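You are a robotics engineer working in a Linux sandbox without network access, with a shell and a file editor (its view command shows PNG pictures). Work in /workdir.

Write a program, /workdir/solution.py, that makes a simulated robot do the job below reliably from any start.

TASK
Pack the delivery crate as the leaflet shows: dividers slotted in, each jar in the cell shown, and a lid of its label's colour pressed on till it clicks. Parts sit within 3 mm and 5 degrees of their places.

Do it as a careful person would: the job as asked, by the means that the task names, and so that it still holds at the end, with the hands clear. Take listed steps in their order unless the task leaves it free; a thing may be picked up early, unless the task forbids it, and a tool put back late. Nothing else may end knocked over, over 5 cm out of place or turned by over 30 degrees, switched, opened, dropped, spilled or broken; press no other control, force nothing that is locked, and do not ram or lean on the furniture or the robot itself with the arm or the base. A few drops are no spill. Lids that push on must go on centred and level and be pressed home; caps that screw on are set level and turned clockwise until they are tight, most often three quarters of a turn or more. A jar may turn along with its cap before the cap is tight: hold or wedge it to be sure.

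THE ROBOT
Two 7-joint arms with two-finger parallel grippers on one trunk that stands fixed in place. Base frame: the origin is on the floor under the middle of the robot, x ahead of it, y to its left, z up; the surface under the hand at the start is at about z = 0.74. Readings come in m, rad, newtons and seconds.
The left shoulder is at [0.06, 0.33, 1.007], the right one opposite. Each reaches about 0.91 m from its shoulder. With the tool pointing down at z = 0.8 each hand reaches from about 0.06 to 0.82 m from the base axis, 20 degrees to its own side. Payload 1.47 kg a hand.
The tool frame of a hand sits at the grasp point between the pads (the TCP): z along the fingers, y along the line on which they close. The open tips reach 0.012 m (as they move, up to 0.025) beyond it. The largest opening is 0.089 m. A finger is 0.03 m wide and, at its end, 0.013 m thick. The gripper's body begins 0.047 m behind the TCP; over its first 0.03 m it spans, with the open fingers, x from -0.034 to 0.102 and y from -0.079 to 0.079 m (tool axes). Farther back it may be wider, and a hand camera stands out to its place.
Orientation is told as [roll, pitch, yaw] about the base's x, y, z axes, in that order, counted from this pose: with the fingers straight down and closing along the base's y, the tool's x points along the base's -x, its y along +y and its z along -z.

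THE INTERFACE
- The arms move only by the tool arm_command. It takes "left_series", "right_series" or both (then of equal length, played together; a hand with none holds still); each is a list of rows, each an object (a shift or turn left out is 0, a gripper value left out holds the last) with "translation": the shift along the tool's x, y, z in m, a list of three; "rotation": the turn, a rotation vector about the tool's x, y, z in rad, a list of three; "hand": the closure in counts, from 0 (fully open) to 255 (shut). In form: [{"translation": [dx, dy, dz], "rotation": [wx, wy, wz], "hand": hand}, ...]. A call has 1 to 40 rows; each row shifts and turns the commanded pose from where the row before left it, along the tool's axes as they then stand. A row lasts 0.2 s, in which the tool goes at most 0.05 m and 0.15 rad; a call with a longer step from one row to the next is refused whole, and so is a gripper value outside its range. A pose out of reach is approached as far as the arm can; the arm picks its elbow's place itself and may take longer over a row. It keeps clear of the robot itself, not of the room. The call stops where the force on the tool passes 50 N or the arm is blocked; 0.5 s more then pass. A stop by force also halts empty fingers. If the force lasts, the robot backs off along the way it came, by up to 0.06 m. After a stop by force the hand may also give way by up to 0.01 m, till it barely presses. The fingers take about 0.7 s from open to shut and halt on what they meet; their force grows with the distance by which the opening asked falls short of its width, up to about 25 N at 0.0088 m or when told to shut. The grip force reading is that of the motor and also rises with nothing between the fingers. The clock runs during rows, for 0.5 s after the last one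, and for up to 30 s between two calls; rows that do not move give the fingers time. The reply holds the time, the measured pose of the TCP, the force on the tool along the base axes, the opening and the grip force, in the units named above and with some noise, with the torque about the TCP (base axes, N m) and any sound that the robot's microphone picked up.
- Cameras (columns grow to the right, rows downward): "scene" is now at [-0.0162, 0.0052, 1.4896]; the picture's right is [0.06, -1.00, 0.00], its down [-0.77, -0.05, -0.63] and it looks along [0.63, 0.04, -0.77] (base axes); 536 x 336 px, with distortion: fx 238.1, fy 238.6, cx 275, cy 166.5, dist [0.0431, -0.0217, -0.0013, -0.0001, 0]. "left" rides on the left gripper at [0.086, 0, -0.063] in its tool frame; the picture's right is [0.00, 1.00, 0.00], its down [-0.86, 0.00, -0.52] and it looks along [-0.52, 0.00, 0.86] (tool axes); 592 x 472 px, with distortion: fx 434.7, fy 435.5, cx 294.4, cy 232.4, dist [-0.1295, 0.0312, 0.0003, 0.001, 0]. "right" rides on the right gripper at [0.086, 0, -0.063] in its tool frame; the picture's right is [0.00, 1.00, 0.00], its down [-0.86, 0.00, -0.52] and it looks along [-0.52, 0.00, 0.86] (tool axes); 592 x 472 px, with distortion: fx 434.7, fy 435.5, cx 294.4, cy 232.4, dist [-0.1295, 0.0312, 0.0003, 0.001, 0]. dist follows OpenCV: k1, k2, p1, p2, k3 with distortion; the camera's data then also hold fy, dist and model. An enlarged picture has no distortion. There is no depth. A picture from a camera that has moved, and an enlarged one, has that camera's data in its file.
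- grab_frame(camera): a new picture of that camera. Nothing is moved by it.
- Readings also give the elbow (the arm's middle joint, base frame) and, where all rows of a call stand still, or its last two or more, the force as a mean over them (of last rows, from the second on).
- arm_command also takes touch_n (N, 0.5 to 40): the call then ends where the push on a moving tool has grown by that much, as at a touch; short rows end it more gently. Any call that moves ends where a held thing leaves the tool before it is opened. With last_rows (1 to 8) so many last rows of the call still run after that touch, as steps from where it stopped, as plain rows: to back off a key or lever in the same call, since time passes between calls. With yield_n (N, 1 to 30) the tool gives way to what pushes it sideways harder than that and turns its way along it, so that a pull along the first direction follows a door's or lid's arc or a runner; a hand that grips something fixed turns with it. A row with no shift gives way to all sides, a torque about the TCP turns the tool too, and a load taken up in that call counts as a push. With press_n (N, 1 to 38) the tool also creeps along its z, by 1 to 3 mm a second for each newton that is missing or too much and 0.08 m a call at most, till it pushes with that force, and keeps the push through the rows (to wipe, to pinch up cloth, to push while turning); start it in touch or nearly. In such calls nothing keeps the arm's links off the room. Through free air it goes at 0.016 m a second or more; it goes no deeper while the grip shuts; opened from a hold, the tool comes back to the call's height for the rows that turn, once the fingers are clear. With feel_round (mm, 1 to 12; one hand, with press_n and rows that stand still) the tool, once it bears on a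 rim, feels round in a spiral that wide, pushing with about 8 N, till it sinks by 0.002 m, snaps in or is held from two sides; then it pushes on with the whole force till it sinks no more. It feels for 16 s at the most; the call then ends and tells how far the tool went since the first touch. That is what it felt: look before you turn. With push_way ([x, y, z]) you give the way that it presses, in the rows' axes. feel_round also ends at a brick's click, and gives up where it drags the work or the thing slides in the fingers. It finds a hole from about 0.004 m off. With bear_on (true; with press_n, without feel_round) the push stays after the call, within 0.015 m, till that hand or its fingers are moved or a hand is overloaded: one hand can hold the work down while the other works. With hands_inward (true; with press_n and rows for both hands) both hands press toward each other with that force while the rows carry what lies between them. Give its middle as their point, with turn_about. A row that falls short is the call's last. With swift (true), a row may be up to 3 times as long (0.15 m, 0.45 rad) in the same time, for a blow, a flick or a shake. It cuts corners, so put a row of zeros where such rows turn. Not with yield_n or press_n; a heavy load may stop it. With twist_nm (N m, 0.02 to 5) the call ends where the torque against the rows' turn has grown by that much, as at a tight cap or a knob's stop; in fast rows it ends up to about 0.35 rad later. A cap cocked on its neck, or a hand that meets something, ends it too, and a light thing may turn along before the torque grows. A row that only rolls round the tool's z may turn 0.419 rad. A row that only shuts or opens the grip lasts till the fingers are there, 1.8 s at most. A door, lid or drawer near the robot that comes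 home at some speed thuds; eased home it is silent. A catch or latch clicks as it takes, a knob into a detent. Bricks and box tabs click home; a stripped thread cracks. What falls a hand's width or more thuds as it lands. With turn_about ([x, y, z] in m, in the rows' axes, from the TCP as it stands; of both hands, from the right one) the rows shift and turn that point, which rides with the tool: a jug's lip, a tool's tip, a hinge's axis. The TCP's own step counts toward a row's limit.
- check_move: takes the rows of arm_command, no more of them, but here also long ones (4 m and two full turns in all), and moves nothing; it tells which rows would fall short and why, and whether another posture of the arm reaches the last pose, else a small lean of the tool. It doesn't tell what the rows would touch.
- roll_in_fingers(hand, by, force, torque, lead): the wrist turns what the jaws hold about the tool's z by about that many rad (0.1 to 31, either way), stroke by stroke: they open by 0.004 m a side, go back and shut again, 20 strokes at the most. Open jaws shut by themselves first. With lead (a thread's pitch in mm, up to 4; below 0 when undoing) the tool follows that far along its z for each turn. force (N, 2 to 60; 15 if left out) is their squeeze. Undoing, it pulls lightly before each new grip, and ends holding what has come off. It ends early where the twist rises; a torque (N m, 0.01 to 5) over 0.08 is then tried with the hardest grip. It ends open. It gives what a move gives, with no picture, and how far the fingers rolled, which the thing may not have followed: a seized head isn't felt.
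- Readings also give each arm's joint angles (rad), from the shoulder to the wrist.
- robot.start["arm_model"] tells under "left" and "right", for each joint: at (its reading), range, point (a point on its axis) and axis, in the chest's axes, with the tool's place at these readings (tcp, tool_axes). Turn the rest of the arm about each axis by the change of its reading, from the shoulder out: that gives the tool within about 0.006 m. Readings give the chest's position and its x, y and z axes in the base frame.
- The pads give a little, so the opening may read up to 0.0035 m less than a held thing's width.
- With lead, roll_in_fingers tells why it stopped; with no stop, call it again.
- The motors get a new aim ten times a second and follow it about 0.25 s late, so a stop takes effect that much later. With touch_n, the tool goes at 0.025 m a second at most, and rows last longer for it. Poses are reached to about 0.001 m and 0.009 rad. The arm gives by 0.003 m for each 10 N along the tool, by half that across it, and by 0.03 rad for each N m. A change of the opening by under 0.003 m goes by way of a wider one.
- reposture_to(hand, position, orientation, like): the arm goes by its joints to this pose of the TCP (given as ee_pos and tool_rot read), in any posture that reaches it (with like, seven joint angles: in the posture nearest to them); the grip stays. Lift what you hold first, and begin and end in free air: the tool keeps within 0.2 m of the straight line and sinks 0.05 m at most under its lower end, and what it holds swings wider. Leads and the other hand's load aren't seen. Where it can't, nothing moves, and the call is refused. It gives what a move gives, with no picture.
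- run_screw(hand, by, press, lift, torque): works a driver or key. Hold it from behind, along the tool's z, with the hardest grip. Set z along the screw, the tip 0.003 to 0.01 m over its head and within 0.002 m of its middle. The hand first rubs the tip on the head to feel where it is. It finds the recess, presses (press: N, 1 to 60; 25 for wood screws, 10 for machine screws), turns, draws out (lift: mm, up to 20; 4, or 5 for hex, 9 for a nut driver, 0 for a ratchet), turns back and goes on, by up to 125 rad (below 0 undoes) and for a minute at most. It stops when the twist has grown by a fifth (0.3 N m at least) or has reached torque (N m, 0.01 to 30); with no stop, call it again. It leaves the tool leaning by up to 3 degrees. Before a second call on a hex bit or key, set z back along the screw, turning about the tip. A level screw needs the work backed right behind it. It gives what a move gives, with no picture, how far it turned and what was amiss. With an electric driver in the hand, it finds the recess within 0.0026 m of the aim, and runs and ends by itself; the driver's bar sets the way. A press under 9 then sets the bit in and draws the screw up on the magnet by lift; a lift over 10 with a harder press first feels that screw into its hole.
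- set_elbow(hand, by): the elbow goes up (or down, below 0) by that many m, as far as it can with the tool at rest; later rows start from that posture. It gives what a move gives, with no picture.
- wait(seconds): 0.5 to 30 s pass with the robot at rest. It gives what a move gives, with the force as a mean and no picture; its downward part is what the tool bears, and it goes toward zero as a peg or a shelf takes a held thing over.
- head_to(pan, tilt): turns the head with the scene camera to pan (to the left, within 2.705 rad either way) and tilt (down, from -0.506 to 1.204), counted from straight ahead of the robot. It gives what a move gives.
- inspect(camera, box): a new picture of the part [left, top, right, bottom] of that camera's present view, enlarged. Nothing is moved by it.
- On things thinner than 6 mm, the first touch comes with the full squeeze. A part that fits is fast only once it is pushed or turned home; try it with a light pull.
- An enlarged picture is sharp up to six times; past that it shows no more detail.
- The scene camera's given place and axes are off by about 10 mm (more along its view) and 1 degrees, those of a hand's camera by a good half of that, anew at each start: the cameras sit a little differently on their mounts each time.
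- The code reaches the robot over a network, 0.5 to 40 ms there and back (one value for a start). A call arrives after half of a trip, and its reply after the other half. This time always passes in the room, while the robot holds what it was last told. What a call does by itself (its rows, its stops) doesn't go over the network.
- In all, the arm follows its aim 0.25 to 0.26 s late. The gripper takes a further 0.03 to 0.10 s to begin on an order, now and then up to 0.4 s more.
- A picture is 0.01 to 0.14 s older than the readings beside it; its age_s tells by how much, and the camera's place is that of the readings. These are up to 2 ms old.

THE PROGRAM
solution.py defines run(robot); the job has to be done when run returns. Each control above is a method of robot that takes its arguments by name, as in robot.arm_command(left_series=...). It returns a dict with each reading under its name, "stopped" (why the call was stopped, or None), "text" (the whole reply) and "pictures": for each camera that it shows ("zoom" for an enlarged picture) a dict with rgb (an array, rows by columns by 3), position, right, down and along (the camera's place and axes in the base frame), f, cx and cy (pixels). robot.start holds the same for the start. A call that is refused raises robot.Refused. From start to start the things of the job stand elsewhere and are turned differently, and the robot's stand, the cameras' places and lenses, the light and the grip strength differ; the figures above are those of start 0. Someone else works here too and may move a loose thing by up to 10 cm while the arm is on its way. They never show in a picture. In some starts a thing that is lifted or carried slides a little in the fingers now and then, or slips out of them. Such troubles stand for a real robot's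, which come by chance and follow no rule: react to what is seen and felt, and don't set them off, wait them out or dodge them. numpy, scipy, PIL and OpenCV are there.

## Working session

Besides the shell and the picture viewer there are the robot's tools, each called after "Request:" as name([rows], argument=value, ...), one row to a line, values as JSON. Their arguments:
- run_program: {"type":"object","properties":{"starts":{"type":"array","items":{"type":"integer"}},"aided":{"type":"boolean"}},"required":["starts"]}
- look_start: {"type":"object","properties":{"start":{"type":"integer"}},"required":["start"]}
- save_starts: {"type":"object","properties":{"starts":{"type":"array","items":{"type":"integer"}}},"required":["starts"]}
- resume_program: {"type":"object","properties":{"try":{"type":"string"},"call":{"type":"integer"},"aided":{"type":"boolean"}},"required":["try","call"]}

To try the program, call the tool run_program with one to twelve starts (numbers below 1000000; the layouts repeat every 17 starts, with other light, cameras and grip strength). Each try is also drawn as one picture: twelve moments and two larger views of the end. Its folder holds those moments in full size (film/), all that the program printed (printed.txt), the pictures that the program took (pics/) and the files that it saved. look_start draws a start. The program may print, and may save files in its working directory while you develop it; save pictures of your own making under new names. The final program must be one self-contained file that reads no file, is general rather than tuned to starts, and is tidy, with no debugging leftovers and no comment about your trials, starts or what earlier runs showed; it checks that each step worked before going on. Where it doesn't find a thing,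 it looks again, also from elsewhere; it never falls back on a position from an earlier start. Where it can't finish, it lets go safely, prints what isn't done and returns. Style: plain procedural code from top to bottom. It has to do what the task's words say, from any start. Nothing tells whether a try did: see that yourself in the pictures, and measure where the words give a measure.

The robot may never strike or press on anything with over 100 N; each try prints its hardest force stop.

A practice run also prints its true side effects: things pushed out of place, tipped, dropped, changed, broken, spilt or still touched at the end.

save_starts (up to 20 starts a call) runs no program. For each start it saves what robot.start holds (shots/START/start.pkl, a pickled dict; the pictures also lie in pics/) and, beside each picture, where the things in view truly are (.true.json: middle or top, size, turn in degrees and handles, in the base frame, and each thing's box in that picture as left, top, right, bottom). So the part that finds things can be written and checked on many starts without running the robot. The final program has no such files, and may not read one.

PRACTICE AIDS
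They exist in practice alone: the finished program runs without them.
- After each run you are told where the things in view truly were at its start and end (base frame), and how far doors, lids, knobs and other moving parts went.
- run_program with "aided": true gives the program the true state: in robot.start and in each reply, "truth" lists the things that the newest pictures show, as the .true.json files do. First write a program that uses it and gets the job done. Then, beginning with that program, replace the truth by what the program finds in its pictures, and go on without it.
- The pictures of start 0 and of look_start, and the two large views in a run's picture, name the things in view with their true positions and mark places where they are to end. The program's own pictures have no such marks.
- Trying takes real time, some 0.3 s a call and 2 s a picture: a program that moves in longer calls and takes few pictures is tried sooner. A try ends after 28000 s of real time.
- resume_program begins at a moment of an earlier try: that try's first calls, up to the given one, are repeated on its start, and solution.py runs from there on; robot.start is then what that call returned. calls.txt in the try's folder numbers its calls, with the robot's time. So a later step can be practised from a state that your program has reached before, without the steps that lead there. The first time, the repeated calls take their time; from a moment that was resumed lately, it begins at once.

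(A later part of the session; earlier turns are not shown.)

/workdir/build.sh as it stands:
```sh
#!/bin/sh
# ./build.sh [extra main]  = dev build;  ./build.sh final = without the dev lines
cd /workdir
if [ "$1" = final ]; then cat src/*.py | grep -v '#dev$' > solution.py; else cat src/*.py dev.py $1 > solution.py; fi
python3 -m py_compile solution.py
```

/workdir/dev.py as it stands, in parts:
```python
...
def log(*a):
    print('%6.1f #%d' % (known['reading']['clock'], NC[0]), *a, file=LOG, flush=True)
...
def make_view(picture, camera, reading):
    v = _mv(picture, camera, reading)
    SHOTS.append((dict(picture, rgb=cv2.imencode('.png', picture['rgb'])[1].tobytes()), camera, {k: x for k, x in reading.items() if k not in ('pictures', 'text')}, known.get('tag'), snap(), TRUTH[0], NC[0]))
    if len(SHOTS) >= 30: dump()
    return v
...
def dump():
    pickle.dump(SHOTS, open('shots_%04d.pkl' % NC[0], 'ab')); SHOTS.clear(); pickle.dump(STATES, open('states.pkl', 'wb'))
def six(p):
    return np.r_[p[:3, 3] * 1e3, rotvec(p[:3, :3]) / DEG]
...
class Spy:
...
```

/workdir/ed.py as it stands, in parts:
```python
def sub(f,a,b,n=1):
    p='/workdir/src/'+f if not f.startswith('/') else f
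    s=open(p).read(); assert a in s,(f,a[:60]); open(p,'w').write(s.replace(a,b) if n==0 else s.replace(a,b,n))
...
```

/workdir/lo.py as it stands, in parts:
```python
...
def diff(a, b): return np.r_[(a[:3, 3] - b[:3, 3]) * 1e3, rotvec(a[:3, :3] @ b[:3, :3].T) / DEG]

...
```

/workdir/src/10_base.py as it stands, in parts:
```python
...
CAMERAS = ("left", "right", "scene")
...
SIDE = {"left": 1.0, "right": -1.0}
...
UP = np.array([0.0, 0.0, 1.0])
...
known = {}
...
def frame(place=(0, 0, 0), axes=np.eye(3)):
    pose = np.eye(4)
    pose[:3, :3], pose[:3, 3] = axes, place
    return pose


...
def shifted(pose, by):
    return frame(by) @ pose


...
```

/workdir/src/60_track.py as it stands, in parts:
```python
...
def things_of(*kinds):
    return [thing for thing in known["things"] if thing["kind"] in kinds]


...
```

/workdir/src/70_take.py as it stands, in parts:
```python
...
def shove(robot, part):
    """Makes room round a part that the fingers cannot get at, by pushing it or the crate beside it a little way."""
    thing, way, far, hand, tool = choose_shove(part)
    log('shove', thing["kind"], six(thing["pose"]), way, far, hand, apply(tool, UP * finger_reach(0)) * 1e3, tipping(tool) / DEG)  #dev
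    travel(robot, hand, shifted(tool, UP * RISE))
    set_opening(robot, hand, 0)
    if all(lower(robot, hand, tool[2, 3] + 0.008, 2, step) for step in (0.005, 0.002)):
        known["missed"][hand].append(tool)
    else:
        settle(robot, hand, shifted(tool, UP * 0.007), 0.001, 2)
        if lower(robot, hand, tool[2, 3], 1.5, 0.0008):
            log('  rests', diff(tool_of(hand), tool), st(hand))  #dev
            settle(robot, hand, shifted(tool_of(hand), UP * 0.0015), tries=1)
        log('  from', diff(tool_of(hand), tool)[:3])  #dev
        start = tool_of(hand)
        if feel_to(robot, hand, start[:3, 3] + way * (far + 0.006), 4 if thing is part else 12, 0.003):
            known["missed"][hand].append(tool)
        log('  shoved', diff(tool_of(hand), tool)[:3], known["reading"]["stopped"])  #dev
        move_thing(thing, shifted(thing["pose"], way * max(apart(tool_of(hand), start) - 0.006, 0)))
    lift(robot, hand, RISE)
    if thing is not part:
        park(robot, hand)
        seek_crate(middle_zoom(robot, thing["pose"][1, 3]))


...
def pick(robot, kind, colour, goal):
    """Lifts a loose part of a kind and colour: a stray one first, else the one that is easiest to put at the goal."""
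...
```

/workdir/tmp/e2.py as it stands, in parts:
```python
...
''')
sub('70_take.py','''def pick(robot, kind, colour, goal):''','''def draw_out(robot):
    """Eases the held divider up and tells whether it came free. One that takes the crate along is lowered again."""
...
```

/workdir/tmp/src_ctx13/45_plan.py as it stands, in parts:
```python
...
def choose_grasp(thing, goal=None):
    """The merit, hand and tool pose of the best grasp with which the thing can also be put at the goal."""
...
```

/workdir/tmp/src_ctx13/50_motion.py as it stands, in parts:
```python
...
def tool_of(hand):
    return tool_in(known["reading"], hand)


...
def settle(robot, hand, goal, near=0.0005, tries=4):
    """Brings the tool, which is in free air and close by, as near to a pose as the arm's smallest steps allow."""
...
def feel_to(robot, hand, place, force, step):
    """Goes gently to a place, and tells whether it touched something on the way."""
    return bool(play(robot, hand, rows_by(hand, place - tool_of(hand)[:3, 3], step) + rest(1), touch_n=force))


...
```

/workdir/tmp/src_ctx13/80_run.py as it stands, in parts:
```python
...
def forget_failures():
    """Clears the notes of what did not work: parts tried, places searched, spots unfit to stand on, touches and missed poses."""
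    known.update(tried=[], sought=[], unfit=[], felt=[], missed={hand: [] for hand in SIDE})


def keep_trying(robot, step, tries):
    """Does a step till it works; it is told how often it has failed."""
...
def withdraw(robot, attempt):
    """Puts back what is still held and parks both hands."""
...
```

```bash
cd /workdir; for d in runs/02[0-7]_start*; do s=${d##*start}; if [ -f $d/log.txt ] && [ "${d#runs/022}" = "$d" ]; then grep -E "shove " $d/log.txt | cut -c1-160 | sed "s|^|$((s % 17)) ${d#runs/} |"; fi; done | sort -n | head -30; cat dev.py | head -70; sed -n '/^def finger_reach/,/^def /p' src/*.py | head -20; sed -n '/^def hand_boxes/,/^def /p' src/*.py
cat > tmp/main_corner.py <<'EOF'


def run(robot):
    robot = Spy(robot)
    crate = {"kind": "crate", "pose": np.eye(4)}
    known.update(reading=robot.start, heard="", held=None, hand="right", crate=crate, things=[crate],
                 offset={hand: np.zeros(6) for hand in SIDE}, mount={camera: np.zeros(6) for camera in CAMERAS},
                 balance={camera: np.ones(3) for camera in CAMERAS})
    forget_failures()
    for camera in CAMERAS:
        known["scene"] = make_view(robot.start["pictures"][camera], camera, robot.start)
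    try:
        keep_trying(robot, withdraw, 2)
        for step in (measure_crate, read_leaflet, find_dividers, find_parts):
            keep_trying(robot, step, 5)
        log('offset', known["offset"]["left"] * 1e3, known["offset"]["right"] * 1e3)
        hard = [lid for lid in things_of("lid") if choose_grasp(lid)[1] is None] or [min(things_of("lid"), key=lambda lid: lid["pose"][0, 3])]
        lid = hard[0]
        for other in things_of("lid"):
            if other is not lid:
                other["colour"] = "none"
        log('tray', *[six(t["pose"]) for t in things_of("tray")])
        pick(robot, "lid", lid["colour"], known["crate"]["pose"] @ frame(UP * 0.076))
        log('picked')
        withdraw(robot, 0)
    except Trouble as trouble:
        log('FAILED', trouble)
    finally:
        dump()
EOF
./build.sh tmp/main_corner.py
```

```text
0 023_start510 1174.4 #589 shove lid [ 475.74 -461.65  743.15    1.25   -0.36    0.  ] [0.71 0.71 0.  ] 0.023 right [ 441.72 -496.61  755.27] 1.4787793323740617e-06
0 027_start1020 1338.1 #669 shove lid [ 475.08 -461.73  742.71    1.01   -0.09    0.  ] [0.71 0.71 0.  ] 0.023 right [ 441.21 -496.44  754.21] 1.909095913001724e-06
1 027_start1021  529.8 #247 shove jar [487.43 177.69 770.57  27.74  85.64   8.51] [-0.04  1.    0.  ] 0.023 left [527.57 118.97 759.22] 8.537736462515939e-07
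3 024_start3  788.4 #264 shove short divider [731.09  52.86 768.73 -86.56 -88.9   56.53] [-1.   -0.03  0.  ] 0.023 left [753.36  53.48 772.91] 14.32394487827058
3 025_start3  770.8 #320 shove short divider [768.3   42.46 743.2   68.76  67.97  70.23] [ 1. -0.  0.] 0.05 left [747.23  42.49 752.53] 28.64788975654116
4 024_start4  718.4 #279 shove short divider [709.91 -43.83 759.59 -62.29  60.86 -72.92] [ 0.02 -1.    0.  ] 0.023 left [729.4   47.62 772.77] 28.64788975654116
4 024_start4  777.0 #301 shove short divider [707.39 -44.66 761.05 -61.98  59.23 -70.81] [ 0.06 -1.    0.  ] 0.023 left [723.09  47.49 763.88] 14.323944878270606
4 024_start4  966.9 #376 shove short divider [742.89 -37.59 746.34   6.8    6.74  91.17] [-1.   -0.02  0.  ] 0.023 right [773.13 -36.93 783.86] 28.64788975654116
6 020_start176 1098.2 #556 shove lid [ 721.98 -355.15  742.21   -0.07   -0.95    0.  ] [-0.71  0.71  0.  ] 0.025 right [ 756.64 -389.07  754.16] 0.0
6 020_start176 1192.6 #599 shove lid [ 735.69 -159.99  742.34    0.25   -0.25    0.  ] [-0.71 -0.71  0.  ] 0.025 right [ 770.4  -126.11  757.72] 14.32394487827058
6 023_start516 1219.5 #633 shove lid [ 724.04 -356.59  742.06    0.38   -0.79   -0.  ] [-0.71  0.71  0.  ] 0.023 right [ 758.68 -390.54  757.69] 14.32394487827058
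6 023_start516 1311.7 #672 shove lid [ 738.15 -161.25  742.03    0.88   -0.02    0.  ] [-0.71 -0.71  0.  ] 0.023 right [ 772.91 -127.43  757.66] 14.32394487827058
6 027_start1026 1480.4 #757 shove lid [ 722.74 -356.78  742.05    0.68   -1.07   -0.  ] [-0.5   0.87  0.  ] 0.023 right [ 747.58 -398.37  753.55] 0.0
6 027_start1026 1579.0 #802 shove lid [ 737.05 -161.35  742.19    0.74    0.11    0.  ] [-0.71 -0.71  0.  ] 0.023 right [ 771.77 -127.47  757.41] 14.323944878270682
7 024_start7 1009.2 #381 shove short divider [715.49  47.36 755.69 -26.59  26.48 -87.16] [-1.  0.  0.] 0.07800000000000001 left [762.39  47.37 777.09] 14.32394487827058
7 025_start7  649.5 #265 shove short divider [709.22  46.75 762.96 -69.13  69.43 -69.47] [-0. -1.  0.] 0.023 left [731.34 137.66 762.95] 0.0
8 024_start8  563.4 #220 shove short divider [624.49  10.52 759.44 -51.37  48.48 -76.5 ] [ 0.06 -1.    0.  ] 0.023 right [638.76 102.52 763.39] 14.32394487827058
8 024_start8  753.9 #287 shove short divider [625.69 -14.94 760.44 -54.24  51.73 -74.23] [-1.   -0.07  0.  ] 0.023 right [686.82 -10.9  784.05] 28.64788975654116
8 024_start8  809.3 #305 shove short divider [625.55 -14.96 760.6  -54.27  51.73 -74.2 ] [-1.   -0.07  0.  ] 0.023 left [686.68 -10.88 784.19] 28.64788975654116
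8 024_start8  872.7 #324 shove crate [469.45   0.56 739.92   0.    -0.   -90.02] [-1.  0.  0.] 0.028 left [566.45   0.52 761.92] 0.0
8 024_start8 1059.2 #387 shove short divider [652.82 -17.94 761.53  65.15 -68.2  -56.38] [ 0.13 -0.99  0.  ] 0.023 left [619.23  68.87 774.83] 0.0
8 024_start8 1232.8 #453 shove short divider [653.07 -16.78 761.41 -72.66 -69.64  82.85] [0.99 0.14 0.  ] 0.023 left [590.61 -25.4  778.68] 14.32394487827058
8 024_start8 1295.3 #475 shove short divider [653.04 -16.81 761.59  65.69 -68.41 -55.78] [ 0.14 -0.99  0.  ] 0.023 left [619.01  69.76 774.6 ] 0.0
8 024_start8 1366.7 #501 shove short divider [653.01 -16.8  761.41 -73.04 -69.92  82.72] [0.99 0.14 0.  ] 0.023 left [590.57 -25.42 778.52] 14.323944878270632
8 024_start8 1434.9 #526 shove short divider [653.13 -16.71 761.93 -73.63 -70.88  82.29] [ 0.14 -0.99  0.  ] 0.023 left [619.05  69.81 774.8 ] 1.4787793323740617e-06
8 024_start8 1547.5 #567 shove short divider [653.1  -16.63 761.35  65.22 -68.08 -56.09] [-0.14  0.99  0.  ] 0.023 left [ 644.02 -109.16  778.48] 14.323944878270606
9 020_start179 1095.6 #533 shove lid [ 465.78 -468.35  742.88    0.55    0.53    0.  ] [0.97 0.26 0.  ] 0.025 right [ 419.07 -481.18  754.74] 0.0
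9 020_start179 1180.0 #569 shove lid [ 713.84 -468.59  741.9     0.47   -0.82   -0.  ] [-0.5   0.87  0.  ] 0.025 right [ 738.59 -510.24  757.56] 14.32394487827058
9 021_start349 1190.5 #584 shove lid [ 465.85 -468.34  744.01    0.35    0.37    0.  ] [0.71 0.71 0.  ] 0.025 right [ 432.02 -503.09  755.75] 0.0
9 021_start349 1272.6 #622 shove lid [ 713.03 -468.33  742.76   -0.15   -0.89   -0.  ] [-0.5   0.87  0.  ] 0.025 right [ 737.81 -509.96  758.41] 14.32394487827058
import pickle, time, base64
SHOTS = []; STATES = {}
LOG = open('log.txt', 'w')
NC = [0]; TRUTH = [None]
def log(*a):
    print('%6.1f #%d' % (known['reading']['clock'], NC[0]), *a, file=LOG, flush=True)
np.set_printoptions(precision=2, suppress=True, linewidth=200)
_mv = make_view
def make_view(picture, camera, reading):
    v = _mv(picture, camera, reading)
    SHOTS.append((dict(picture, rgb=cv2.imencode('.png', picture['rgb'])[1].tobytes()), camera, {k: x for k, x in reading.items() if k not in ('pictures', 'text')}, known.get('tag'), snap(), TRUTH[0], NC[0]))
    if len(SHOTS) >= 30: dump()
    return v
def snap():
    return pickle.dumps({k: x for k, x in known.items() if k not in ('reading', 'scene', 'robot')})
def checkpoint(name):
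    STATES[NC[0]] = (name, snap())
def dump():
    pickle.dump(SHOTS, open('shots_%04d.pkl' % NC[0], 'ab')); SHOTS.clear(); pickle.dump(STATES, open('states.pkl', 'wb'))
def six(p):
    return np.r_[p[:3, 3] * 1e3, rotvec(p[:3, :3]) / DEG]
def diff(a, b):
    return np.r_[(a[:3, 3] - b[:3, 3]) * 1e3, rotvec(a[:3, :3] @ b[:3, :3].T) / DEG]
TEXT = open('text.txt', 'w')
class Spy:
    def __init__(s, r): s.r = r; s.start = r.start; s.Refused = r.Refused
    def __getattr__(s, n):
        def f(**k):
            NC[0] += 1
            o = getattr(s.r, n)(**k)
            print('#%d' % NC[0], n, {a: (len(b) if 'series' in a else b) for a, b in k.items()}, '\n', o['text'] if n not in ('grab_frame', 'inspect') else '', file=TEXT, flush=True)
            if 'truth' in o and n in ('inspect', 'grab_frame'): TRUTH[0] = o['truth']
            return o
        return f
def st(h):
    r = known['reading']
    return 'stop=%s F=%s T=%s w=%.1f g=%.0f %s' % (r['stopped'], r.get(h + '_mean force', r[h + '_contact_force']), r[h + '_torque'], r[h + '_width'] * 1e3, r[h + '_grip_force'], {k: x for k, x in r.items() if 'sound' in k or 'felt' in k or 'heard' in k} or '')
def finger_reach(width):
    """How far the finger tips stand beyond the TCP at an opening."""
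    return np.interp(width, [0, 0.025, 0.05, 0.07, 0.089], [0.025, 0.025, 0.0225, 0.0185, 0.012])


def hand_boxes(tool, width, grow=0.0, shut=None):
def hand_boxes(tool, width, grow=0.0, shut=None):
    """Body, camera, wrist, plug, fingers and knuckles of a hand, with the room that they sweep in shutting to a width."""
    shut = width if shut is None else shut
    tip, g = finger_reach(shut), np.full(3, grow)
    parts = [((-0.038, -0.079, -0.15), (0.038, 0.079, -0.047)), ((0.03, -0.045, -0.11), (0.105, 0.045, -0.047)),
             ((-0.055, -0.055, -0.29), (0.055, 0.055, -0.15)), ((-0.062, -0.03, -0.16), (-0.03, 0.03, -0.1))]
    for s in (-1, 1):
        parts.append(((-0.015, s * shut / 2, tip - 0.04), (0.015, s * (width / 2 + 0.013), tip)))
        parts.append(((-0.018, s * shut / 2, -0.06), (0.018, s * (width / 2 + 0.034), tip - 0.04)))
    return [box(tool, np.minimum(a, b) - g, np.maximum(a, b) + g) for a, b in parts]


def hands_in(view):
```

Request:
run_program(starts=[1711,1700,1728,1706], aided=true)

```text
start 1711: the program ran to its end; ended at 214 s after 78 calls; force stops 0; side effects: none; picture: runs/038_start1711/film.png
truly, at the start (base frame, m): delivery crate middle [0.484, 0.035, 0.759], turned -91.0 degrees; long divider middle [0.596, 0.05, 0.767], turned -90.0 degrees; short divider middle [0.632, 0.05, 0.767], turned -90.0 degrees; short divider middle [0.668, 0.05, 0.767], turned -90.0 degrees; short divider middle [0.704, 0.05, 0.767], turned -90.0 degrees; yellow label jar middle [0.633, 0.564, 0.779], turned -29.0 degrees; red label jar middle [0.442, 0.432, 0.783], turned -124.0 degrees; green label jar middle [0.54, 0.444, 0.783], turned -170.0 degrees; blue label jar middle [0.431, 0.276, 0.783], turned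 -61.0 degrees; green label jar middle [0.655, 0.35, 0.783], turned 119.0 degrees; yellow label jar middle [0.448, 0.579, 0.779], turned -68.0 degrees; blue label jar middle [0.548, 0.353, 0.783], turned -147.0 degrees; red label jar middle [0.64, 0.437, 0.783], turned -79.0 degrees; yellow jar lid middle [0.442, -0.255, 0.751], turned -17.0 degrees; red jar lid middle [0.628, -0.481, 0.747], turned -110.0 degrees; green jar lid middle [0.643, -0.181, 0.751], turned -44.0 degrees
truly, at the end (base frame, m): delivery crate middle [0.484, 0.035, 0.759], turned -91.0 degrees; long divider middle [0.596, 0.05, 0.767], turned -90.0 degrees; short divider middle [0.632, 0.05, 0.767], turned -90.0 degrees; short divider middle [0.668, 0.05, 0.767], turned -90.0 degrees; short divider middle [0.704, 0.05, 0.767], turned -90.0 degrees; yellow label jar middle [0.633, 0.564, 0.779], turned -29.0 degrees; red label jar middle [0.442, 0.432, 0.783], turned -124.0 degrees; green label jar middle [0.54, 0.444, 0.783], turned -170.0 degrees; blue label jar middle [0.431, 0.276, 0.783], turned -61.0 degrees; green label jar middle [0.655, 0.35, 0.783], turned 119.0 degrees; yellow label jar middle [0.448, 0.579, 0.779], turned -68.0 degrees; blue label jar middle [0.548, 0.353, 0.783], turned -147.0 degrees; red label jar middle [0.64, 0.437, 0.783], turned -79.0 degrees; yellow jar lid middle [0.442, -0.255, 0.751], turned -17.0 degrees; red jar lid middle [0.628, -0.481, 0.747], turned -110.0 degrees; green jar lid middle [0.643, -0.181, 0.751], turned -44.0 degrees

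start 1700: the program ran to its end; ended at 226 s after 87 calls; force stops 0; side effects: none; picture: runs/038_start1700/film.png
truly, at the start (base frame, m): delivery crate middle [0.499, -0.06, 0.759], turned -90.0 degrees; long divider middle [0.646, -0.05, 0.767], turned -90.0 degrees; short divider middle [0.682, -0.05, 0.767], turned -90.0 degrees; short divider middle [0.718, -0.05, 0.767], turned -90.0 degrees; short divider middle [0.754, -0.05, 0.767], turned -90.0 degrees; yellow label jar middle [0.735, 0.366, 0.783], turned 79.0 degrees; red label jar middle [0.486, 0.28, 0.783], turned 96.0 degrees; green label jar middle [0.714, 0.077, 0.779], turned -83.0 degrees; blue label jar middle [0.674, 0.47, 0.779], turned -47.0 degrees; green label jar middle [0.61, 0.278, 0.783], turned 160.0 degrees; yellow label jar middle [0.7, 0.265, 0.783], turned -65.0 degrees; blue label jar middle [0.71, 0.186, 0.783], turned -95.0 degrees; red label jar middle [0.455, 0.449, 0.779], turned 95.0 degrees; yellow jar lid middle [0.471, -0.337, 0.751], turned -179.0 degrees; red jar lid middle [0.702, -0.188, 0.747], turned 75.0 degrees; green jar lid middle [0.626, -0.301, 0.751], turned -6.0 degrees
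truly, at the end (base frame, m): delivery crate middle [0.499, -0.06, 0.759], turned -90.0 degrees; long divider middle [0.646, -0.05, 0.767], turned -90.0 degrees; short divider middle [0.682, -0.05, 0.767], turned -90.0 degrees; short divider middle [0.718, -0.05, 0.767], turned -90.0 degrees; short divider middle [0.754, -0.05, 0.767], turned -90.0 degrees; yellow label jar middle [0.735, 0.366, 0.783], turned 79.0 degrees; red label jar middle [0.486, 0.28, 0.783], turned 96.0 degrees; green label jar middle [0.714, 0.077, 0.779], turned -83.0 degrees; blue label jar middle [0.674, 0.47, 0.779], turned -47.0 degrees; green label jar middle [0.61, 0.278, 0.783], turned 160.0 degrees; yellow label jar middle [0.7, 0.265, 0.783], turned -65.0 degrees; blue label jar middle [0.71, 0.186, 0.783], turned -95.0 degrees; red label jar middle [0.455, 0.449, 0.779], turned 95.0 degrees; yellow jar lid middle [0.471, -0.337, 0.751], turned -179.0 degrees; red jar lid middle [0.702, -0.188, 0.747], turned 75.0 degrees; green jar lid middle [0.626, -0.301, 0.751], turned -6.0 degrees

start 1728: the program ran to its end; ended at 212 s after 72 calls; force stops 0; side effects: none; picture: runs/038_start1728/film.png
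truly, at the start (base frame, m): delivery crate middle [0.484, 0.035, 0.759], turned -91.0 degrees; long divider middle [0.596, 0.05, 0.767], turned -90.0 degrees; short divider middle [0.632, 0.05, 0.767], turned -90.0 degrees; short divider middle [0.668, 0.05, 0.767], turned -90.0 degrees; short divider middle [0.704, 0.05, 0.767], turned -90.0 degrees; yellow label jar middle [0.633, 0.564, 0.779], turned -29.0 degrees; red label jar middle [0.442, 0.432, 0.783], turned -124.0 degrees; green label jar middle [0.54, 0.444, 0.783], turned -170.0 degrees; blue label jar middle [0.431, 0.276, 0.783], turned -61.0 degrees; green label jar middle [0.655, 0.35, 0.783], turned 119.0 degrees; yellow label jar middle [0.448, 0.579, 0.779], turned -68.0 degrees; blue label jar middle [0.548, 0.353, 0.783], turned -147.0 degrees; red label jar middle [0.64, 0.437, 0.783], turned -79.0 degrees; yellow jar lid middle [0.442, -0.255, 0.751], turned -17.0 degrees; red jar lid middle [0.628, -0.481, 0.747], turned -110.0 degrees; green jar lid middle [0.643, -0.181, 0.751], turned -44.0 degrees
truly, at the end (base frame, m): delivery crate middle [0.484, 0.035, 0.759], turned -91.0 degrees; long divider middle [0.596, 0.05, 0.767], turned -90.0 degrees; short divider middle [0.632, 0.05, 0.767], turned -90.0 degrees; short divider middle [0.668, 0.05, 0.767], turned -90.0 degrees; short divider middle [0.704, 0.05, 0.767], turned -90.0 degrees; yellow label jar middle [0.633, 0.564, 0.779], turned -29.0 degrees; red label jar middle [0.442, 0.432, 0.783], turned -124.0 degrees; green label jar middle [0.54, 0.444, 0.783], turned -170.0 degrees; blue label jar middle [0.431, 0.276, 0.783], turned -61.0 degrees; green label jar middle [0.655, 0.35, 0.783], turned 119.0 degrees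; yellow label jar middle [0.448, 0.579, 0.779], turned -68.0 degrees; blue label jar middle [0.548, 0.353, 0.783], turned -147.0 degrees; red label jar middle [0.64, 0.437, 0.783], turned -79.0 degrees; yellow jar lid middle [0.442, -0.255, 0.751], turned -17.0 degrees; red jar lid middle [0.628, -0.481, 0.747], turned -110.0 degrees; green jar lid middle [0.643, -0.181, 0.751], turned -44.0 degrees

start 1706: the program ran to its end; ended at 227 s after 81 calls; force stops 0; side effects: none; picture: runs/038_start1706/film.png
truly, at the start (base frame, m): delivery crate middle [0.52, 0.05, 0.759], turned -90.0 degrees; long divider middle [0.643, 0.058, 0.767], turned -84.0 degrees; short divider middle [0.678, 0.062, 0.767], turned -84.0 degrees; short divider middle [0.714, 0.066, 0.767], turned -84.0 degrees; short divider middle [0.75, 0.07, 0.767], turned -84.0 degrees; yellow label jar middle [0.619, 0.61, 0.779], turned 1.0 degrees; red label jar middle [0.645, 0.285, 0.783], turned 178.0 degrees; green label jar middle [0.738, 0.318, 0.783], turned -34.0 degrees; blue label jar middle [0.738, 0.45, 0.783], turned 122.0 degrees; green label jar middle [0.61, 0.542, 0.779], turned -90.0 degrees; yellow label jar middle [0.505, 0.343, 0.783], turned -151.0 degrees; blue label jar middle [0.587, 0.442, 0.783], turned 92.0 degrees; red label jar middle [0.789, 0.191, 0.779], turned -87.0 degrees; yellow jar lid middle [0.62, -0.263, 0.751], turned 160.0 degrees; red jar lid middle [0.633, -0.157, 0.751], turned 111.0 degrees; green jar lid middle [0.5, -0.239, 0.751], turned 50.0 degrees
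truly, at the end (base frame, m): delivery crate middle [0.52, 0.05, 0.759], turned -90.0 degrees; long divider middle [0.643, 0.058, 0.767], turned -84.0 degrees; short divider middle [0.678, 0.062, 0.767], turned -84.0 degrees; short divider middle [0.714, 0.066, 0.767], turned -84.0 degrees; short divider middle [0.75, 0.07, 0.767], turned -84.0 degrees; yellow label jar middle [0.619, 0.61, 0.779], turned 1.0 degrees; red label jar middle [0.645, 0.285, 0.783], turned 178.0 degrees; green label jar middle [0.738, 0.318, 0.783], turned -34.0 degrees; blue label jar middle [0.738, 0.45, 0.783], turned 122.0 degrees; green label jar middle [0.61, 0.542, 0.779], turned -90.0 degrees; yellow label jar middle [0.505, 0.343, 0.783], turned -151.0 degrees; blue label jar middle [0.587, 0.442, 0.783], turned 92.0 degrees; red label jar middle [0.789, 0.191, 0.779], turned -87.0 degrees; yellow jar lid middle [0.62, -0.263, 0.751], turned 160.0 degrees; red jar lid middle [0.633, -0.157, 0.751], turned 111.0 degrees; green jar lid middle [0.5, -0.239, 0.751], turned 50.0 degrees
```

```bash
cd /workdir; for d in runs/038_*; do echo "== $d"; grep -E "offset|tray|shove|rests|  from|grasp|picked|FAILED|TROUBLE|shut" $d/log.txt | cut -c1-210; done
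```

```text
== runs/038_start1700
  65.0 #38   tray left [607.42 264.43 740.     0.     0.    -0.01] 0.92
  65.0 #39   tray right [ 607.05 -366.11  740.     -0.     -0.     -0.17] 1.00
 119.5 #59   tray [-1.69  0.86  0.05] [0.16 0.79 0.   1.   1.   0.   0.  ]
 119.5 #59   tray [-2.03  1.23  0.12] [0.88 0.   0.95 0.   0.   0.99 1.  ]
 119.5 #59 offset [ 0.11 -0.17 -0.99  1.68 -0.97 -0.67] [-0.26 -0.49 -0.18  1.65 -0.65 -0.17]
 119.5 #59 tray [605.72 265.28 740.     0.     0.     0.03] [ 605.02 -364.87  740.     -0.     -0.     -0.05]
 152.0 #61   tray [ 0.16  0.18 -0.03] [1.]
 152.0 #61 shove lid [ 475.83 -461.59  743.04    0.96   -0.72    0.  ] [0.71 0.71 0.  ] 0.023 right [ 441.95 -496.3   754.54] 0.0
 176.5 #66   from [-0.32 -0.59  1.03]
 179.2 #67   shoved [21.68 20.21 -0.17] None
 186.3 #71   tray [-0.06 -0.1  -0.04] [1.]
 186.3 #71 grasp lid blue right [ 492.43 -445.38  766.39] lean 0 yaw -135 room 3.6
 201.0 #79   shut [-0.58  0.11 -1.08] stop=None F=[-0.1, -0.08, 0.15] T=[0.04, 0.01, -0.01] w=54.8 g=25 
 205.8 #81 picked
== runs/038_start1706
  67.3 #38   tray left [606.98 365.06 740.    -0.     0.    -0.3 ] 0.84
  67.3 #39   tray right [ 602.28 -256.55  740.     -0.      0.     -1.35] 0.88
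 111.1 #53   tray [-2.42  0.14  0.09] [0.92 0.97 0.   1.   0.87 0.   0.  ]
 111.1 #53   tray [-0.59  0.95 -0.03] [1.   0.   0.63 0.   0.   1.   1.  ]
 111.1 #53 offset [-0.23  0.19 -1.11  0.96  0.66 -0.76] [-0.41  0.68  0.02  0.77  0.91 -0.88]
 111.1 #53 tray [604.56 365.2  740.     0.     0.    -0.21] [ 601.69 -255.6   740.     -0.      0.     -1.38]
 145.2 #55   tray [0.62 0.79 0.01] [1.]
 145.2 #55 shove lid [ 722.48 -355.14  741.93    0.64   -0.96    0.  ] [-0.5   0.87  0.  ] 0.023 right [ 747.33 -396.73  753.43] 0.0
 171.2 #60   from [-0.24  0.01 -0.31]
 173.9 #61   shoved [-14.54  24.81   0.09] None
 183.1 #65   tray [-0.19 -0.2   0.05] [1.]
 183.1 #65 grasp lid blue right [ 711.51 -336.37  765.44] lean 0 yaw -143 room 5.2
 199.7 #73   shut [-0.64  0.37 -0.85] stop=None F=[0.11, 0.08, -0.23] T=[-0.01, -0.01, -0.04] w=54.4 g=28 
 204.5 #75 picked
== runs/038_start1711
  60.7 #35   tray left [570.33 355.53 740.     0.    -0.    -1.32] 0.79
  60.7 #36   tray right [ 557.07 -264.38  740.     -0.      0.      0.12] 0.91
 105.9 #50   tray [-1.4  -1.6  -0.07] [1.   0.96 0.   1.   0.86 0.   0.  ]
 105.9 #50   tray [-1.65 -0.75 -0.12] [0.37 0.   0.65 0.   0.   1.   1.  ]
 105.9 #50 offset [ 0.09  0.29 -1.02  0.05  0.61  0.03] [0.44 0.09 0.02 0.15 0.34 0.65]
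 105.9 #50 tray [568.94 353.93 740.     0.     0.    -1.39] [ 555.42 -265.13  740.     -0.      0.      0.01]
 138.7 #52   tray [-0.22  0.61  0.03] [1.]
 138.7 #52 shove lid [ 419.86 -353.13  742.74    0.86   -0.11    0.  ] [0.87 0.5  0.  ] 0.023 right [ 378.12 -377.71  754.24] 0.0
 164.3 #57   from [-0.94 -0.05  1.2 ]
 166.8 #58   shoved [18.66 11.35 -0.7 ] stopped in row 10 (right hand): the force on the tool changed by as much as was asked; the commanded pose now lies on the row's line, as far along as the tool got
 174.4 #62   tray [-0.12 -0.23  0.06] [1.]
 174.4 #62 grasp lid green right [ 434.53 -343.58  766.24] lean 0 yaw -180 room 3.8
 188.8 #70   shut [ 1.03 -0.53  1.19] stop=None F=[-0.05, -0.16, -0.1] T=[-0.01, 0.0, -0.02] w=54.7 g=28 
 193.6 #72 picked
== runs/038_start1728
  56.9 #33   tray left [569.17 354.06 740.    -0.     0.    -1.44] 0.79
  56.9 #34   tray right [ 556.76 -265.27  740.     -0.      0.      0.21] 0.71
 102.4 #44   tray [ 0.7  -0.54  0.  ] [1.  1.  0.  0.9 0.8 0.  0. ]
 102.4 #44   tray [-0.7  -0.02 -0.15] [0.41 0.   0.7  0.   0.   0.92 1.  ]
 102.4 #44 offset [ 0.17  0.27 -1.23 -0.7  -0.47  0.08] [ 0.44  0.6   0.   -1.32 -0.81 -0.08]
 102.4 #44 tray [569.86 353.52 740.     0.     0.    -1.44] [ 556.06 -265.29  740.     -0.     -0.      0.07]
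 135.1 #46   tray [-0.64  0.45 -0.06] [1.]
 135.1 #46 shove lid [ 420.45 -352.58  743.46    1.03   -0.32    0.  ] [0.87 0.5  0.  ] 0.023 right [ 378.71 -377.17  754.96] 0.0
 161.6 #51   from [-0.15 -0.02 -0.49]
 164.3 #52   shoved [25.25 14.58 -0.49] None
 171.6 #56   tray [ 0.48  0.03 -0.02] [1.]
 171.6 #56 grasp lid green right [ 439.4  -340.54  766.47] lean 0 yaw -180 room 6.7
 186.5 #64   shut [-0.01  0.33  0.22] stop=None F=[0.23, 0.13, 0.05] T=[0.02, 0.04, 0.03] w=54.8 g=24 
 191.3 #66 picked
```

```bash
cd /workdir; python3 - <<'EOF'
def show(run,a,b):
    L=[l.split() for l in open(f'/workdir/runs/{run}/calls.txt') if l.strip()]
    out=''
    for i in range(a,b):
        c={'arm_command':'a','inspect':'Z','grab_frame':'g','reposture_to':'r','set_elbow':'e'}[L[i][3]]
        out+=('\n%d '%(i+1)+c if c in 'Zg' else ' %s%.1f'%(c,float(L[i][1])-float(L[i-1][1])))
    print(run,out)
show('037_start1711',560,617)
show('037_start1711',640,790)
show('038_start1711',50,63)
show('038_start1728',44,57)
EOF
```

```text
037_start1711 
561 Z a10.0 a2.7
564 g a7.6 a1.7 a4.9 r0.8 a2.7 a0.9 a2.8 a3.6 a1.8
574 g a8.9 a1.4 a1.5 a1.7 a4.9 r0.8 a2.6 a1.8 a2.7 a3.4 a3.1 a1.3 a1.6
588 g a8.1 a1.7 a4.9 r0.8 a2.7 a1.8 a2.7 a3.5 a3.9
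598 g a8.1 a1.3 a1.5 a5.7 a1.4 a1.5 a1.7 a5.0 r0.7 a2.5 a2.8 a2.7 a7.0 a3.5
613 g a4.2 a3.5
616 Z
617 Z
037_start1711  a3.3 a1.4 a1.5
644 g a3.4
646 g a3.4
648 g a15.2 a1.8 a4.9 r0.8 a2.7 a1.5 a2.7 a2.7 a1.4 a1.5
659 Z a1.8 a2.3
662 g a3.3
664 g a3.3
666 g a3.4
668 g a18.2 a5.8 a1.3 a1.5 a1.7 a5.0 r0.7 a2.5 a2.8 a2.7 a5.7 a1.4 a1.5
682 Z a2.5 a1.4 a1.5
686 g a3.4
688 g a3.4
690 g a3.3
692 g a17.4 a5.7 a1.4 a1.5 a1.1 a4.9 r0.8 a2.7 a2.8 a2.7 a5.7
704 Z a2.6
706 g a3.4
708 g a3.3
710 g a3.3
712 g a17.1 a5.8 a1.3 a1.5 a1.1 a5.0 r0.7 a2.7 a2.5 a2.7 a5.7
724 Z a2.6
726 g a3.4
728 g a3.4
730 g a3.4
732 g a9.9 a6.3
735 Z
736 Z
737 Z a3.0 a3.5 a1.3 a1.5
742 g a2.8
744 g a3.9 a1.4 a1.5 a3.5
749 g a2.7
751 g a3.8
753 Z a2.4 a1.3 a1.5
757 g a3.4 a1.3 a1.6
761 g a3.3
763 g a3.3
765 g a16.3 a1.3 a3.5 r0.8 a2.3 a2.5 a1.5 a2.2 a2.5 a5.9 a5.4 r0.7 r0.7 r0.8 r0.7 a3.4 a1.3 a2.7 a4.7 a2.5
786 g a3.3 a1.3 a3.5
790 g
038_start1711  a32.8
52 g a15.6 a1.8 a4.9 r0.8 a2.5 a2.5 a2.7 a2.8 a2.1
62 g a2.8
038_start1728  a32.7
46 g a16.6 a1.7 a4.9 r0.8 a2.5 a2.7 a2.7 a2.5 a2.1
56 g a2.8
```

```bash
cd /workdir; cp -r src tmp/src_037; cat > tmp/e_shove.py <<'EOF'
from ed import *
sub('70_take.py','''        start = tool_of(hand)
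        if feel_to(robot, hand, start[:3, 3] + way * (far + 0.006), 4 if thing is part else 12, 0.003):
            known["missed"][hand].append(tool)
''','''        start, force = tool_of(hand), 4 if thing is part else 12
        end = start[:3, 3] + way * (far + 0.006)
        if feel_to(robot, hand, end, force, 0.003):
            log('  shove caught', diff(tool_of(hand), tool)[:3])  #dev
            # Finger tips that have caught on a tray's rim go on a little higher.
            settle(robot, hand, shifted(tool_of(hand), (UP - way) * 0.002), tries=1)
            if feel_to(robot, hand, end + UP * 0.002, force, 0.003):
                known["missed"][hand].append(tool)
''')
EOF
PYTHONPATH=. python3 tmp/e_shove.py; cp tmp/main_corner.py tmp/main_corner2.py; cat >> tmp/main_corner2.py <<'EOF'


_choose_shove = choose_shove
def choose_shove(part):
    thing, way, far, hand, tool = _choose_shove(part)
    return thing, way, far, hand, shifted(tool, -UP * 0.0015 - way * 0.002)
EOF
./build.sh tmp/main_corner2.py; diff -r src tmp/src_037
```

```text
diff -r src/70_take.py tmp/src_037/70_take.py
58,65c58,60
<         start, force = tool_of(hand), 4 if thing is part else 12
<         end = start[:3, 3] + way * (far + 0.006)
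<         if feel_to(robot, hand, end, force, 0.003):
<             log('  shove caught', diff(tool_of(hand), tool)[:3])  #dev
<             # Finger tips that have caught on a tray's rim go on a little higher.
<             settle(robot, hand, shifted(tool_of(hand), (UP - way) * 0.002), tries=1)
<             if feel_to(robot, hand, end + UP * 0.002, force, 0.003):
<                 known["missed"][hand].append(tool)
---
>         start = tool_of(hand)
>         if feel_to(robot, hand, start[:3, 3] + way * (far + 0.006), 4 if thing is part else 12, 0.003):
>             known["missed"][hand].append(tool)
```

Request:
run_program(starts=[1711,1728,1700,1709], aided=true)

```text
start 1711: the program ran to its end; ended at 216 s after 82 calls; force stops 0; side effects: none; picture: runs/039_start1711/film.png
truly, at the start (base frame, m): delivery crate middle [0.484, 0.035, 0.759], turned -91.0 degrees; long divider middle [0.596, 0.05, 0.767], turned -90.0 degrees; short divider middle [0.632, 0.05, 0.767], turned -90.0 degrees; short divider middle [0.668, 0.05, 0.767], turned -90.0 degrees; short divider middle [0.704, 0.05, 0.767], turned -90.0 degrees; yellow label jar middle [0.633, 0.564, 0.779], turned -29.0 degrees; red label jar middle [0.442, 0.432, 0.783], turned -124.0 degrees; green label jar middle [0.54, 0.444, 0.783], turned -170.0 degrees; blue label jar middle [0.431, 0.276, 0.783], turned -61.0 degrees; green label jar middle [0.655, 0.35, 0.783], turned 119.0 degrees; yellow label jar middle [0.448, 0.579, 0.779], turned -68.0 degrees; blue label jar middle [0.548, 0.353, 0.783], turned -147.0 degrees; red label jar middle [0.64, 0.437, 0.783], turned -79.0 degrees; yellow jar lid middle [0.442, -0.255, 0.751], turned -17.0 degrees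; red jar lid middle [0.628, -0.481, 0.747], turned -110.0 degrees; green jar lid middle [0.643, -0.181, 0.751], turned -44.0 degrees
truly, at the end (base frame, m): delivery crate middle [0.484, 0.035, 0.759], turned -91.0 degrees; long divider middle [0.596, 0.05, 0.767], turned -90.0 degrees; short divider middle [0.632, 0.05, 0.767], turned -90.0 degrees; short divider middle [0.668, 0.05, 0.767], turned -90.0 degrees; short divider middle [0.704, 0.05, 0.767], turned -90.0 degrees; yellow label jar middle [0.633, 0.564, 0.779], turned -29.0 degrees; red label jar middle [0.442, 0.432, 0.783], turned -124.0 degrees; green label jar middle [0.54, 0.444, 0.783], turned -170.0 degrees; blue label jar middle [0.431, 0.276, 0.783], turned -61.0 degrees; green label jar middle [0.655, 0.35, 0.783], turned 119.0 degrees; yellow label jar middle [0.448, 0.579, 0.779], turned -68.0 degrees; blue label jar middle [0.548, 0.353, 0.783], turned -147.0 degrees; red label jar middle [0.64, 0.437, 0.783], turned -79.0 degrees; yellow jar lid middle [0.442, -0.255, 0.751], turned -17.0 degrees; red jar lid middle [0.628, -0.481, 0.747], turned -110.0 degrees; green jar lid middle [0.643, -0.181, 0.751], turned -44.0 degrees

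start 1728: the program ran to its end; ended at 213 s after 74 calls; force stops 0; side effects: none; picture: runs/039_start1728/film.png
truly, at the start (base frame, m): delivery crate middle [0.484, 0.035, 0.759], turned -91.0 degrees; long divider middle [0.596, 0.05, 0.767], turned -90.0 degrees; short divider middle [0.632, 0.05, 0.767], turned -90.0 degrees; short divider middle [0.668, 0.05, 0.767], turned -90.0 degrees; short divider middle [0.704, 0.05, 0.767], turned -90.0 degrees; yellow label jar middle [0.633, 0.564, 0.779], turned -29.0 degrees; red label jar middle [0.442, 0.432, 0.783], turned -124.0 degrees; green label jar middle [0.54, 0.444, 0.783], turned -170.0 degrees; blue label jar middle [0.431, 0.276, 0.783], turned -61.0 degrees; green label jar middle [0.655, 0.35, 0.783], turned 119.0 degrees; yellow label jar middle [0.448, 0.579, 0.779], turned -68.0 degrees; blue label jar middle [0.548, 0.353, 0.783], turned -147.0 degrees; red label jar middle [0.64, 0.437, 0.783], turned -79.0 degrees; yellow jar lid middle [0.442, -0.255, 0.751], turned -17.0 degrees; red jar lid middle [0.628, -0.481, 0.747], turned -110.0 degrees; green jar lid middle [0.643, -0.181, 0.751], turned -44.0 degrees
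truly, at the end (base frame, m): delivery crate middle [0.484, 0.035, 0.759], turned -91.0 degrees; long divider middle [0.596, 0.05, 0.767], turned -90.0 degrees; short divider middle [0.632, 0.05, 0.767], turned -90.0 degrees; short divider middle [0.668, 0.05, 0.767], turned -90.0 degrees; short divider middle [0.704, 0.05, 0.767], turned -90.0 degrees; yellow label jar middle [0.633, 0.564, 0.779], turned -29.0 degrees; red label jar middle [0.442, 0.432, 0.783], turned -124.0 degrees; green label jar middle [0.54, 0.444, 0.783], turned -170.0 degrees; blue label jar middle [0.431, 0.276, 0.783], turned -61.0 degrees; green label jar middle [0.655, 0.35, 0.783], turned 119.0 degrees; yellow label jar middle [0.448, 0.579, 0.779], turned -68.0 degrees; blue label jar middle [0.548, 0.353, 0.783], turned -147.0 degrees; red label jar middle [0.64, 0.437, 0.783], turned -79.0 degrees; yellow jar lid middle [0.442, -0.255, 0.751], turned -17.0 degrees; red jar lid middle [0.628, -0.481, 0.747], turned -110.0 degrees; green jar lid middle [0.643, -0.181, 0.751], turned -44.0 degrees

start 1700: the program ran to its end; ended at 235 s after 97 calls; force stops 0; side effects: none; picture: runs/039_start1700/film.png
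truly, at the start (base frame, m): delivery crate middle [0.499, -0.06, 0.759], turned -90.0 degrees; long divider middle [0.646, -0.05, 0.767], turned -90.0 degrees; short divider middle [0.682, -0.05, 0.767], turned -90.0 degrees; short divider middle [0.718, -0.05, 0.767], turned -90.0 degrees; short divider middle [0.754, -0.05, 0.767], turned -90.0 degrees; yellow label jar middle [0.735, 0.366, 0.783], turned 79.0 degrees; red label jar middle [0.486, 0.28, 0.783], turned 96.0 degrees; green label jar middle [0.714, 0.077, 0.779], turned -83.0 degrees; blue label jar middle [0.674, 0.47, 0.779], turned -47.0 degrees; green label jar middle [0.61, 0.278, 0.783], turned 160.0 degrees; yellow label jar middle [0.7, 0.265, 0.783], turned -65.0 degrees; blue label jar middle [0.71, 0.186, 0.783], turned -95.0 degrees; red label jar middle [0.455, 0.449, 0.779], turned 95.0 degrees; yellow jar lid middle [0.471, -0.337, 0.751], turned -179.0 degrees; red jar lid middle [0.702, -0.188, 0.747], turned 75.0 degrees; green jar lid middle [0.626, -0.301, 0.751], turned -6.0 degrees
truly, at the end (base frame, m): delivery crate middle [0.499, -0.06, 0.759], turned -90.0 degrees; long divider middle [0.646, -0.05, 0.767], turned -90.0 degrees; short divider middle [0.682, -0.05, 0.767], turned -90.0 degrees; short divider middle [0.718, -0.05, 0.767], turned -90.0 degrees; short divider middle [0.754, -0.05, 0.767], turned -90.0 degrees; yellow label jar middle [0.735, 0.366, 0.783], turned 79.0 degrees; red label jar middle [0.486, 0.28, 0.783], turned 96.0 degrees; green label jar middle [0.714, 0.077, 0.779], turned -83.0 degrees; blue label jar middle [0.674, 0.47, 0.779], turned -47.0 degrees; green label jar middle [0.61, 0.278, 0.783], turned 160.0 degrees; yellow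 label jar middle [0.7, 0.265, 0.783], turned -65.0 degrees; blue label jar middle [0.71, 0.186, 0.783], turned -95.0 degrees; red label jar middle [0.455, 0.449, 0.779], turned 95.0 degrees; yellow jar lid middle [0.471, -0.337, 0.751], turned -179.0 degrees; red jar lid middle [0.702, -0.188, 0.747], turned 75.0 degrees; green jar lid middle [0.626, -0.301, 0.751], turned -6.0 degrees

start 1709: the program ran to its end; ended at 215 s after 77 calls; force stops 0; side effects: none; picture: runs/039_start1709/film.png
truly, at the start (base frame, m): delivery crate middle [0.518, -0.059, 0.759], turned -90.0 degrees; long divider middle [0.646, -0.05, 0.767], turned -90.0 degrees; short divider middle [0.682, -0.05, 0.767], turned -90.0 degrees; short divider middle [0.718, -0.05, 0.767], turned -90.0 degrees; short divider middle [0.754, -0.05, 0.767], turned -90.0 degrees; yellow label jar middle [0.686, 0.365, 0.783], turned -139.0 degrees; red label jar middle [0.5, 0.349, 0.783], turned -90.0 degrees; green label jar middle [0.506, 0.445, 0.779], turned -161.0 degrees; blue label jar middle [0.656, 0.278, 0.783], turned 24.0 degrees; green label jar middle [0.81, 0.206, 0.779], turned -3.0 degrees; yellow label jar middle [0.737, 0.083, 0.779], turned 134.0 degrees; blue label jar middle [0.614, 0.159, 0.783], turned -143.0 degrees; red label jar middle [0.576, 0.336, 0.783], turned 174.0 degrees; yellow jar lid middle [0.584, -0.463, 0.751], turned -17.0 degrees; red jar lid middle [0.813, -0.273, 0.747], turned 176.0 degrees; green jar lid middle [0.729, -0.199, 0.747], turned 150.0 degrees
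truly, at the end (base frame, m): delivery crate middle [0.518, -0.059, 0.759], turned -90.0 degrees; long divider middle [0.646, -0.05, 0.767], turned -90.0 degrees; short divider middle [0.682, -0.05, 0.767], turned -90.0 degrees; short divider middle [0.718, -0.05, 0.767], turned -90.0 degrees; short divider middle [0.754, -0.05, 0.767], turned -90.0 degrees; yellow label jar middle [0.686, 0.365, 0.783], turned -139.0 degrees; red label jar middle [0.5, 0.349, 0.783], turned -90.0 degrees; green label jar middle [0.506, 0.445, 0.779], turned -161.0 degrees; blue label jar middle [0.656, 0.278, 0.783], turned 24.0 degrees; green label jar middle [0.81, 0.206, 0.779], turned -3.0 degrees; yellow label jar middle [0.737, 0.083, 0.779], turned 134.0 degrees; blue label jar middle [0.614, 0.159, 0.783], turned -143.0 degrees; red label jar middle [0.576, 0.336, 0.783], turned 174.0 degrees; yellow jar lid middle [0.584, -0.463, 0.751], turned -17.0 degrees; red jar lid middle [0.813, -0.273, 0.747], turned 176.0 degrees; green jar lid middle [0.729, -0.199, 0.747], turned 150.0 degrees
```

```bash
cd /workdir; for d in runs/039_*; do echo "== $d"; grep -E "shove|rests|  from|grasp|picked|FAILED|TROUBLE|tray \[.*\[1" $d/log.txt | cut -c1-170; done
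```

```text
== runs/039_start1700
 154.8 #67   tray [ 0.34  0.41 -0.05] [1.]
 154.8 #67 shove lid [ 475.59 -461.58  742.72    0.87   -0.61    0.  ] [0.71 0.71 0.  ] 0.023 right [ 440.3  -497.7   752.72] 1.7075472925031877e-06
 179.9 #74   from [-0.08 -0.13  0.67]
 180.9 #75   shove caught [0.42 1.07 0.67]
 184.4 #77   shoved [20.72 20.47  2.07] None
 191.2 #81   tray [ 0.2   0.29 -0.04] [1.]
 191.2 #81 grasp lid blue right [ 490.65 -446.8   765.93] lean 0 yaw -143 room 1.4
 210.9 #91 picked
== runs/039_start1709
 103.2 #48   tray [-1.44  0.01  0.09] [1.   0.79 0.   1.   1.   0.   0.  ]
 103.2 #48   tray [-0.43  0.06 -0.01] [1.   0.   1.   0.   0.   0.72 0.87]
 135.7 #50   tray [0.93 0.45 0.02] [1.]
 135.7 #50 shove lid [ 464.37 -469.58  742.67    1.14   -0.12    0.  ] [0.97 0.26 0.  ] 0.023 right [ 415.7  -482.85  752.67] 1.7075472925031877e-06
 163.4 #55   rests [0.66 0.11 0.7  0.1  0.33 0.06] stop=stopped in row 10 (right hand): the force on the tool changed by as much as was asked; the commanded pose now lies
 164.2 #56   from [0.76 0.21 2.2 ]
 166.9 #57   shoved [28.76  7.41  2.2 ] None
 175.4 #61   tray [-0.53  0.1   0.01] [1.]
 175.4 #61 grasp lid green right [ 485.04 -465.06  766.11] lean 0 yaw -90 room 4.8
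 194.9 #71 picked
== runs/039_start1711
 103.0 #50   tray [-1.85 -2.13  0.05] [1.   0.62 0.   0.72 0.81 0.   0.  ]
 135.7 #52   tray [-0.23  0.54  0.02] [1.]
 135.7 #52 shove lid [ 419.94 -353.1   742.75    0.78   -0.11    0.  ] [0.87 0.5  0.  ] 0.023 right [ 376.47 -378.69  752.75] 0.0
 160.8 #57   from [-0.85  0.04  2.33]
 162.7 #58   shove caught [11.35  7.04  0.93]
 165.4 #60   shoved [24.75 15.44  4.23] None
 172.9 #64   tray [ 0.28 -0.08  0.08] [1.]
 172.9 #64 grasp lid green right [ 436.78 -341.84  766.38] lean 0 yaw -180 room 5.5
 192.3 #74 picked
== runs/039_start1728
 107.0 #46   tray [ 1.46 -0.56 -0.  ] [1.   1.   0.   0.86 0.8  0.   0.  ]
 139.7 #48   tray [-0.63  0.7   0.  ] [1.]
 139.7 #48 shove lid [ 420.68 -352.63  743.5     0.87   -0.2    -0.  ] [0.87 0.5  0.  ] 0.023 right [ 377.21 -378.21  753.5 ] 8.537736462515939e-07
 162.5 #53   from [-0.07 -0.01  0.79]
 165.2 #54   shoved [25.43 14.89  0.79] None
 172.6 #58   tray [-0.3  -0.15  0.04] [1.]
 172.6 #58 grasp lid green right [ 437.98 -341.84  766.72] lean 0 yaw -180 room 5.8
 191.8 #68 picked
```

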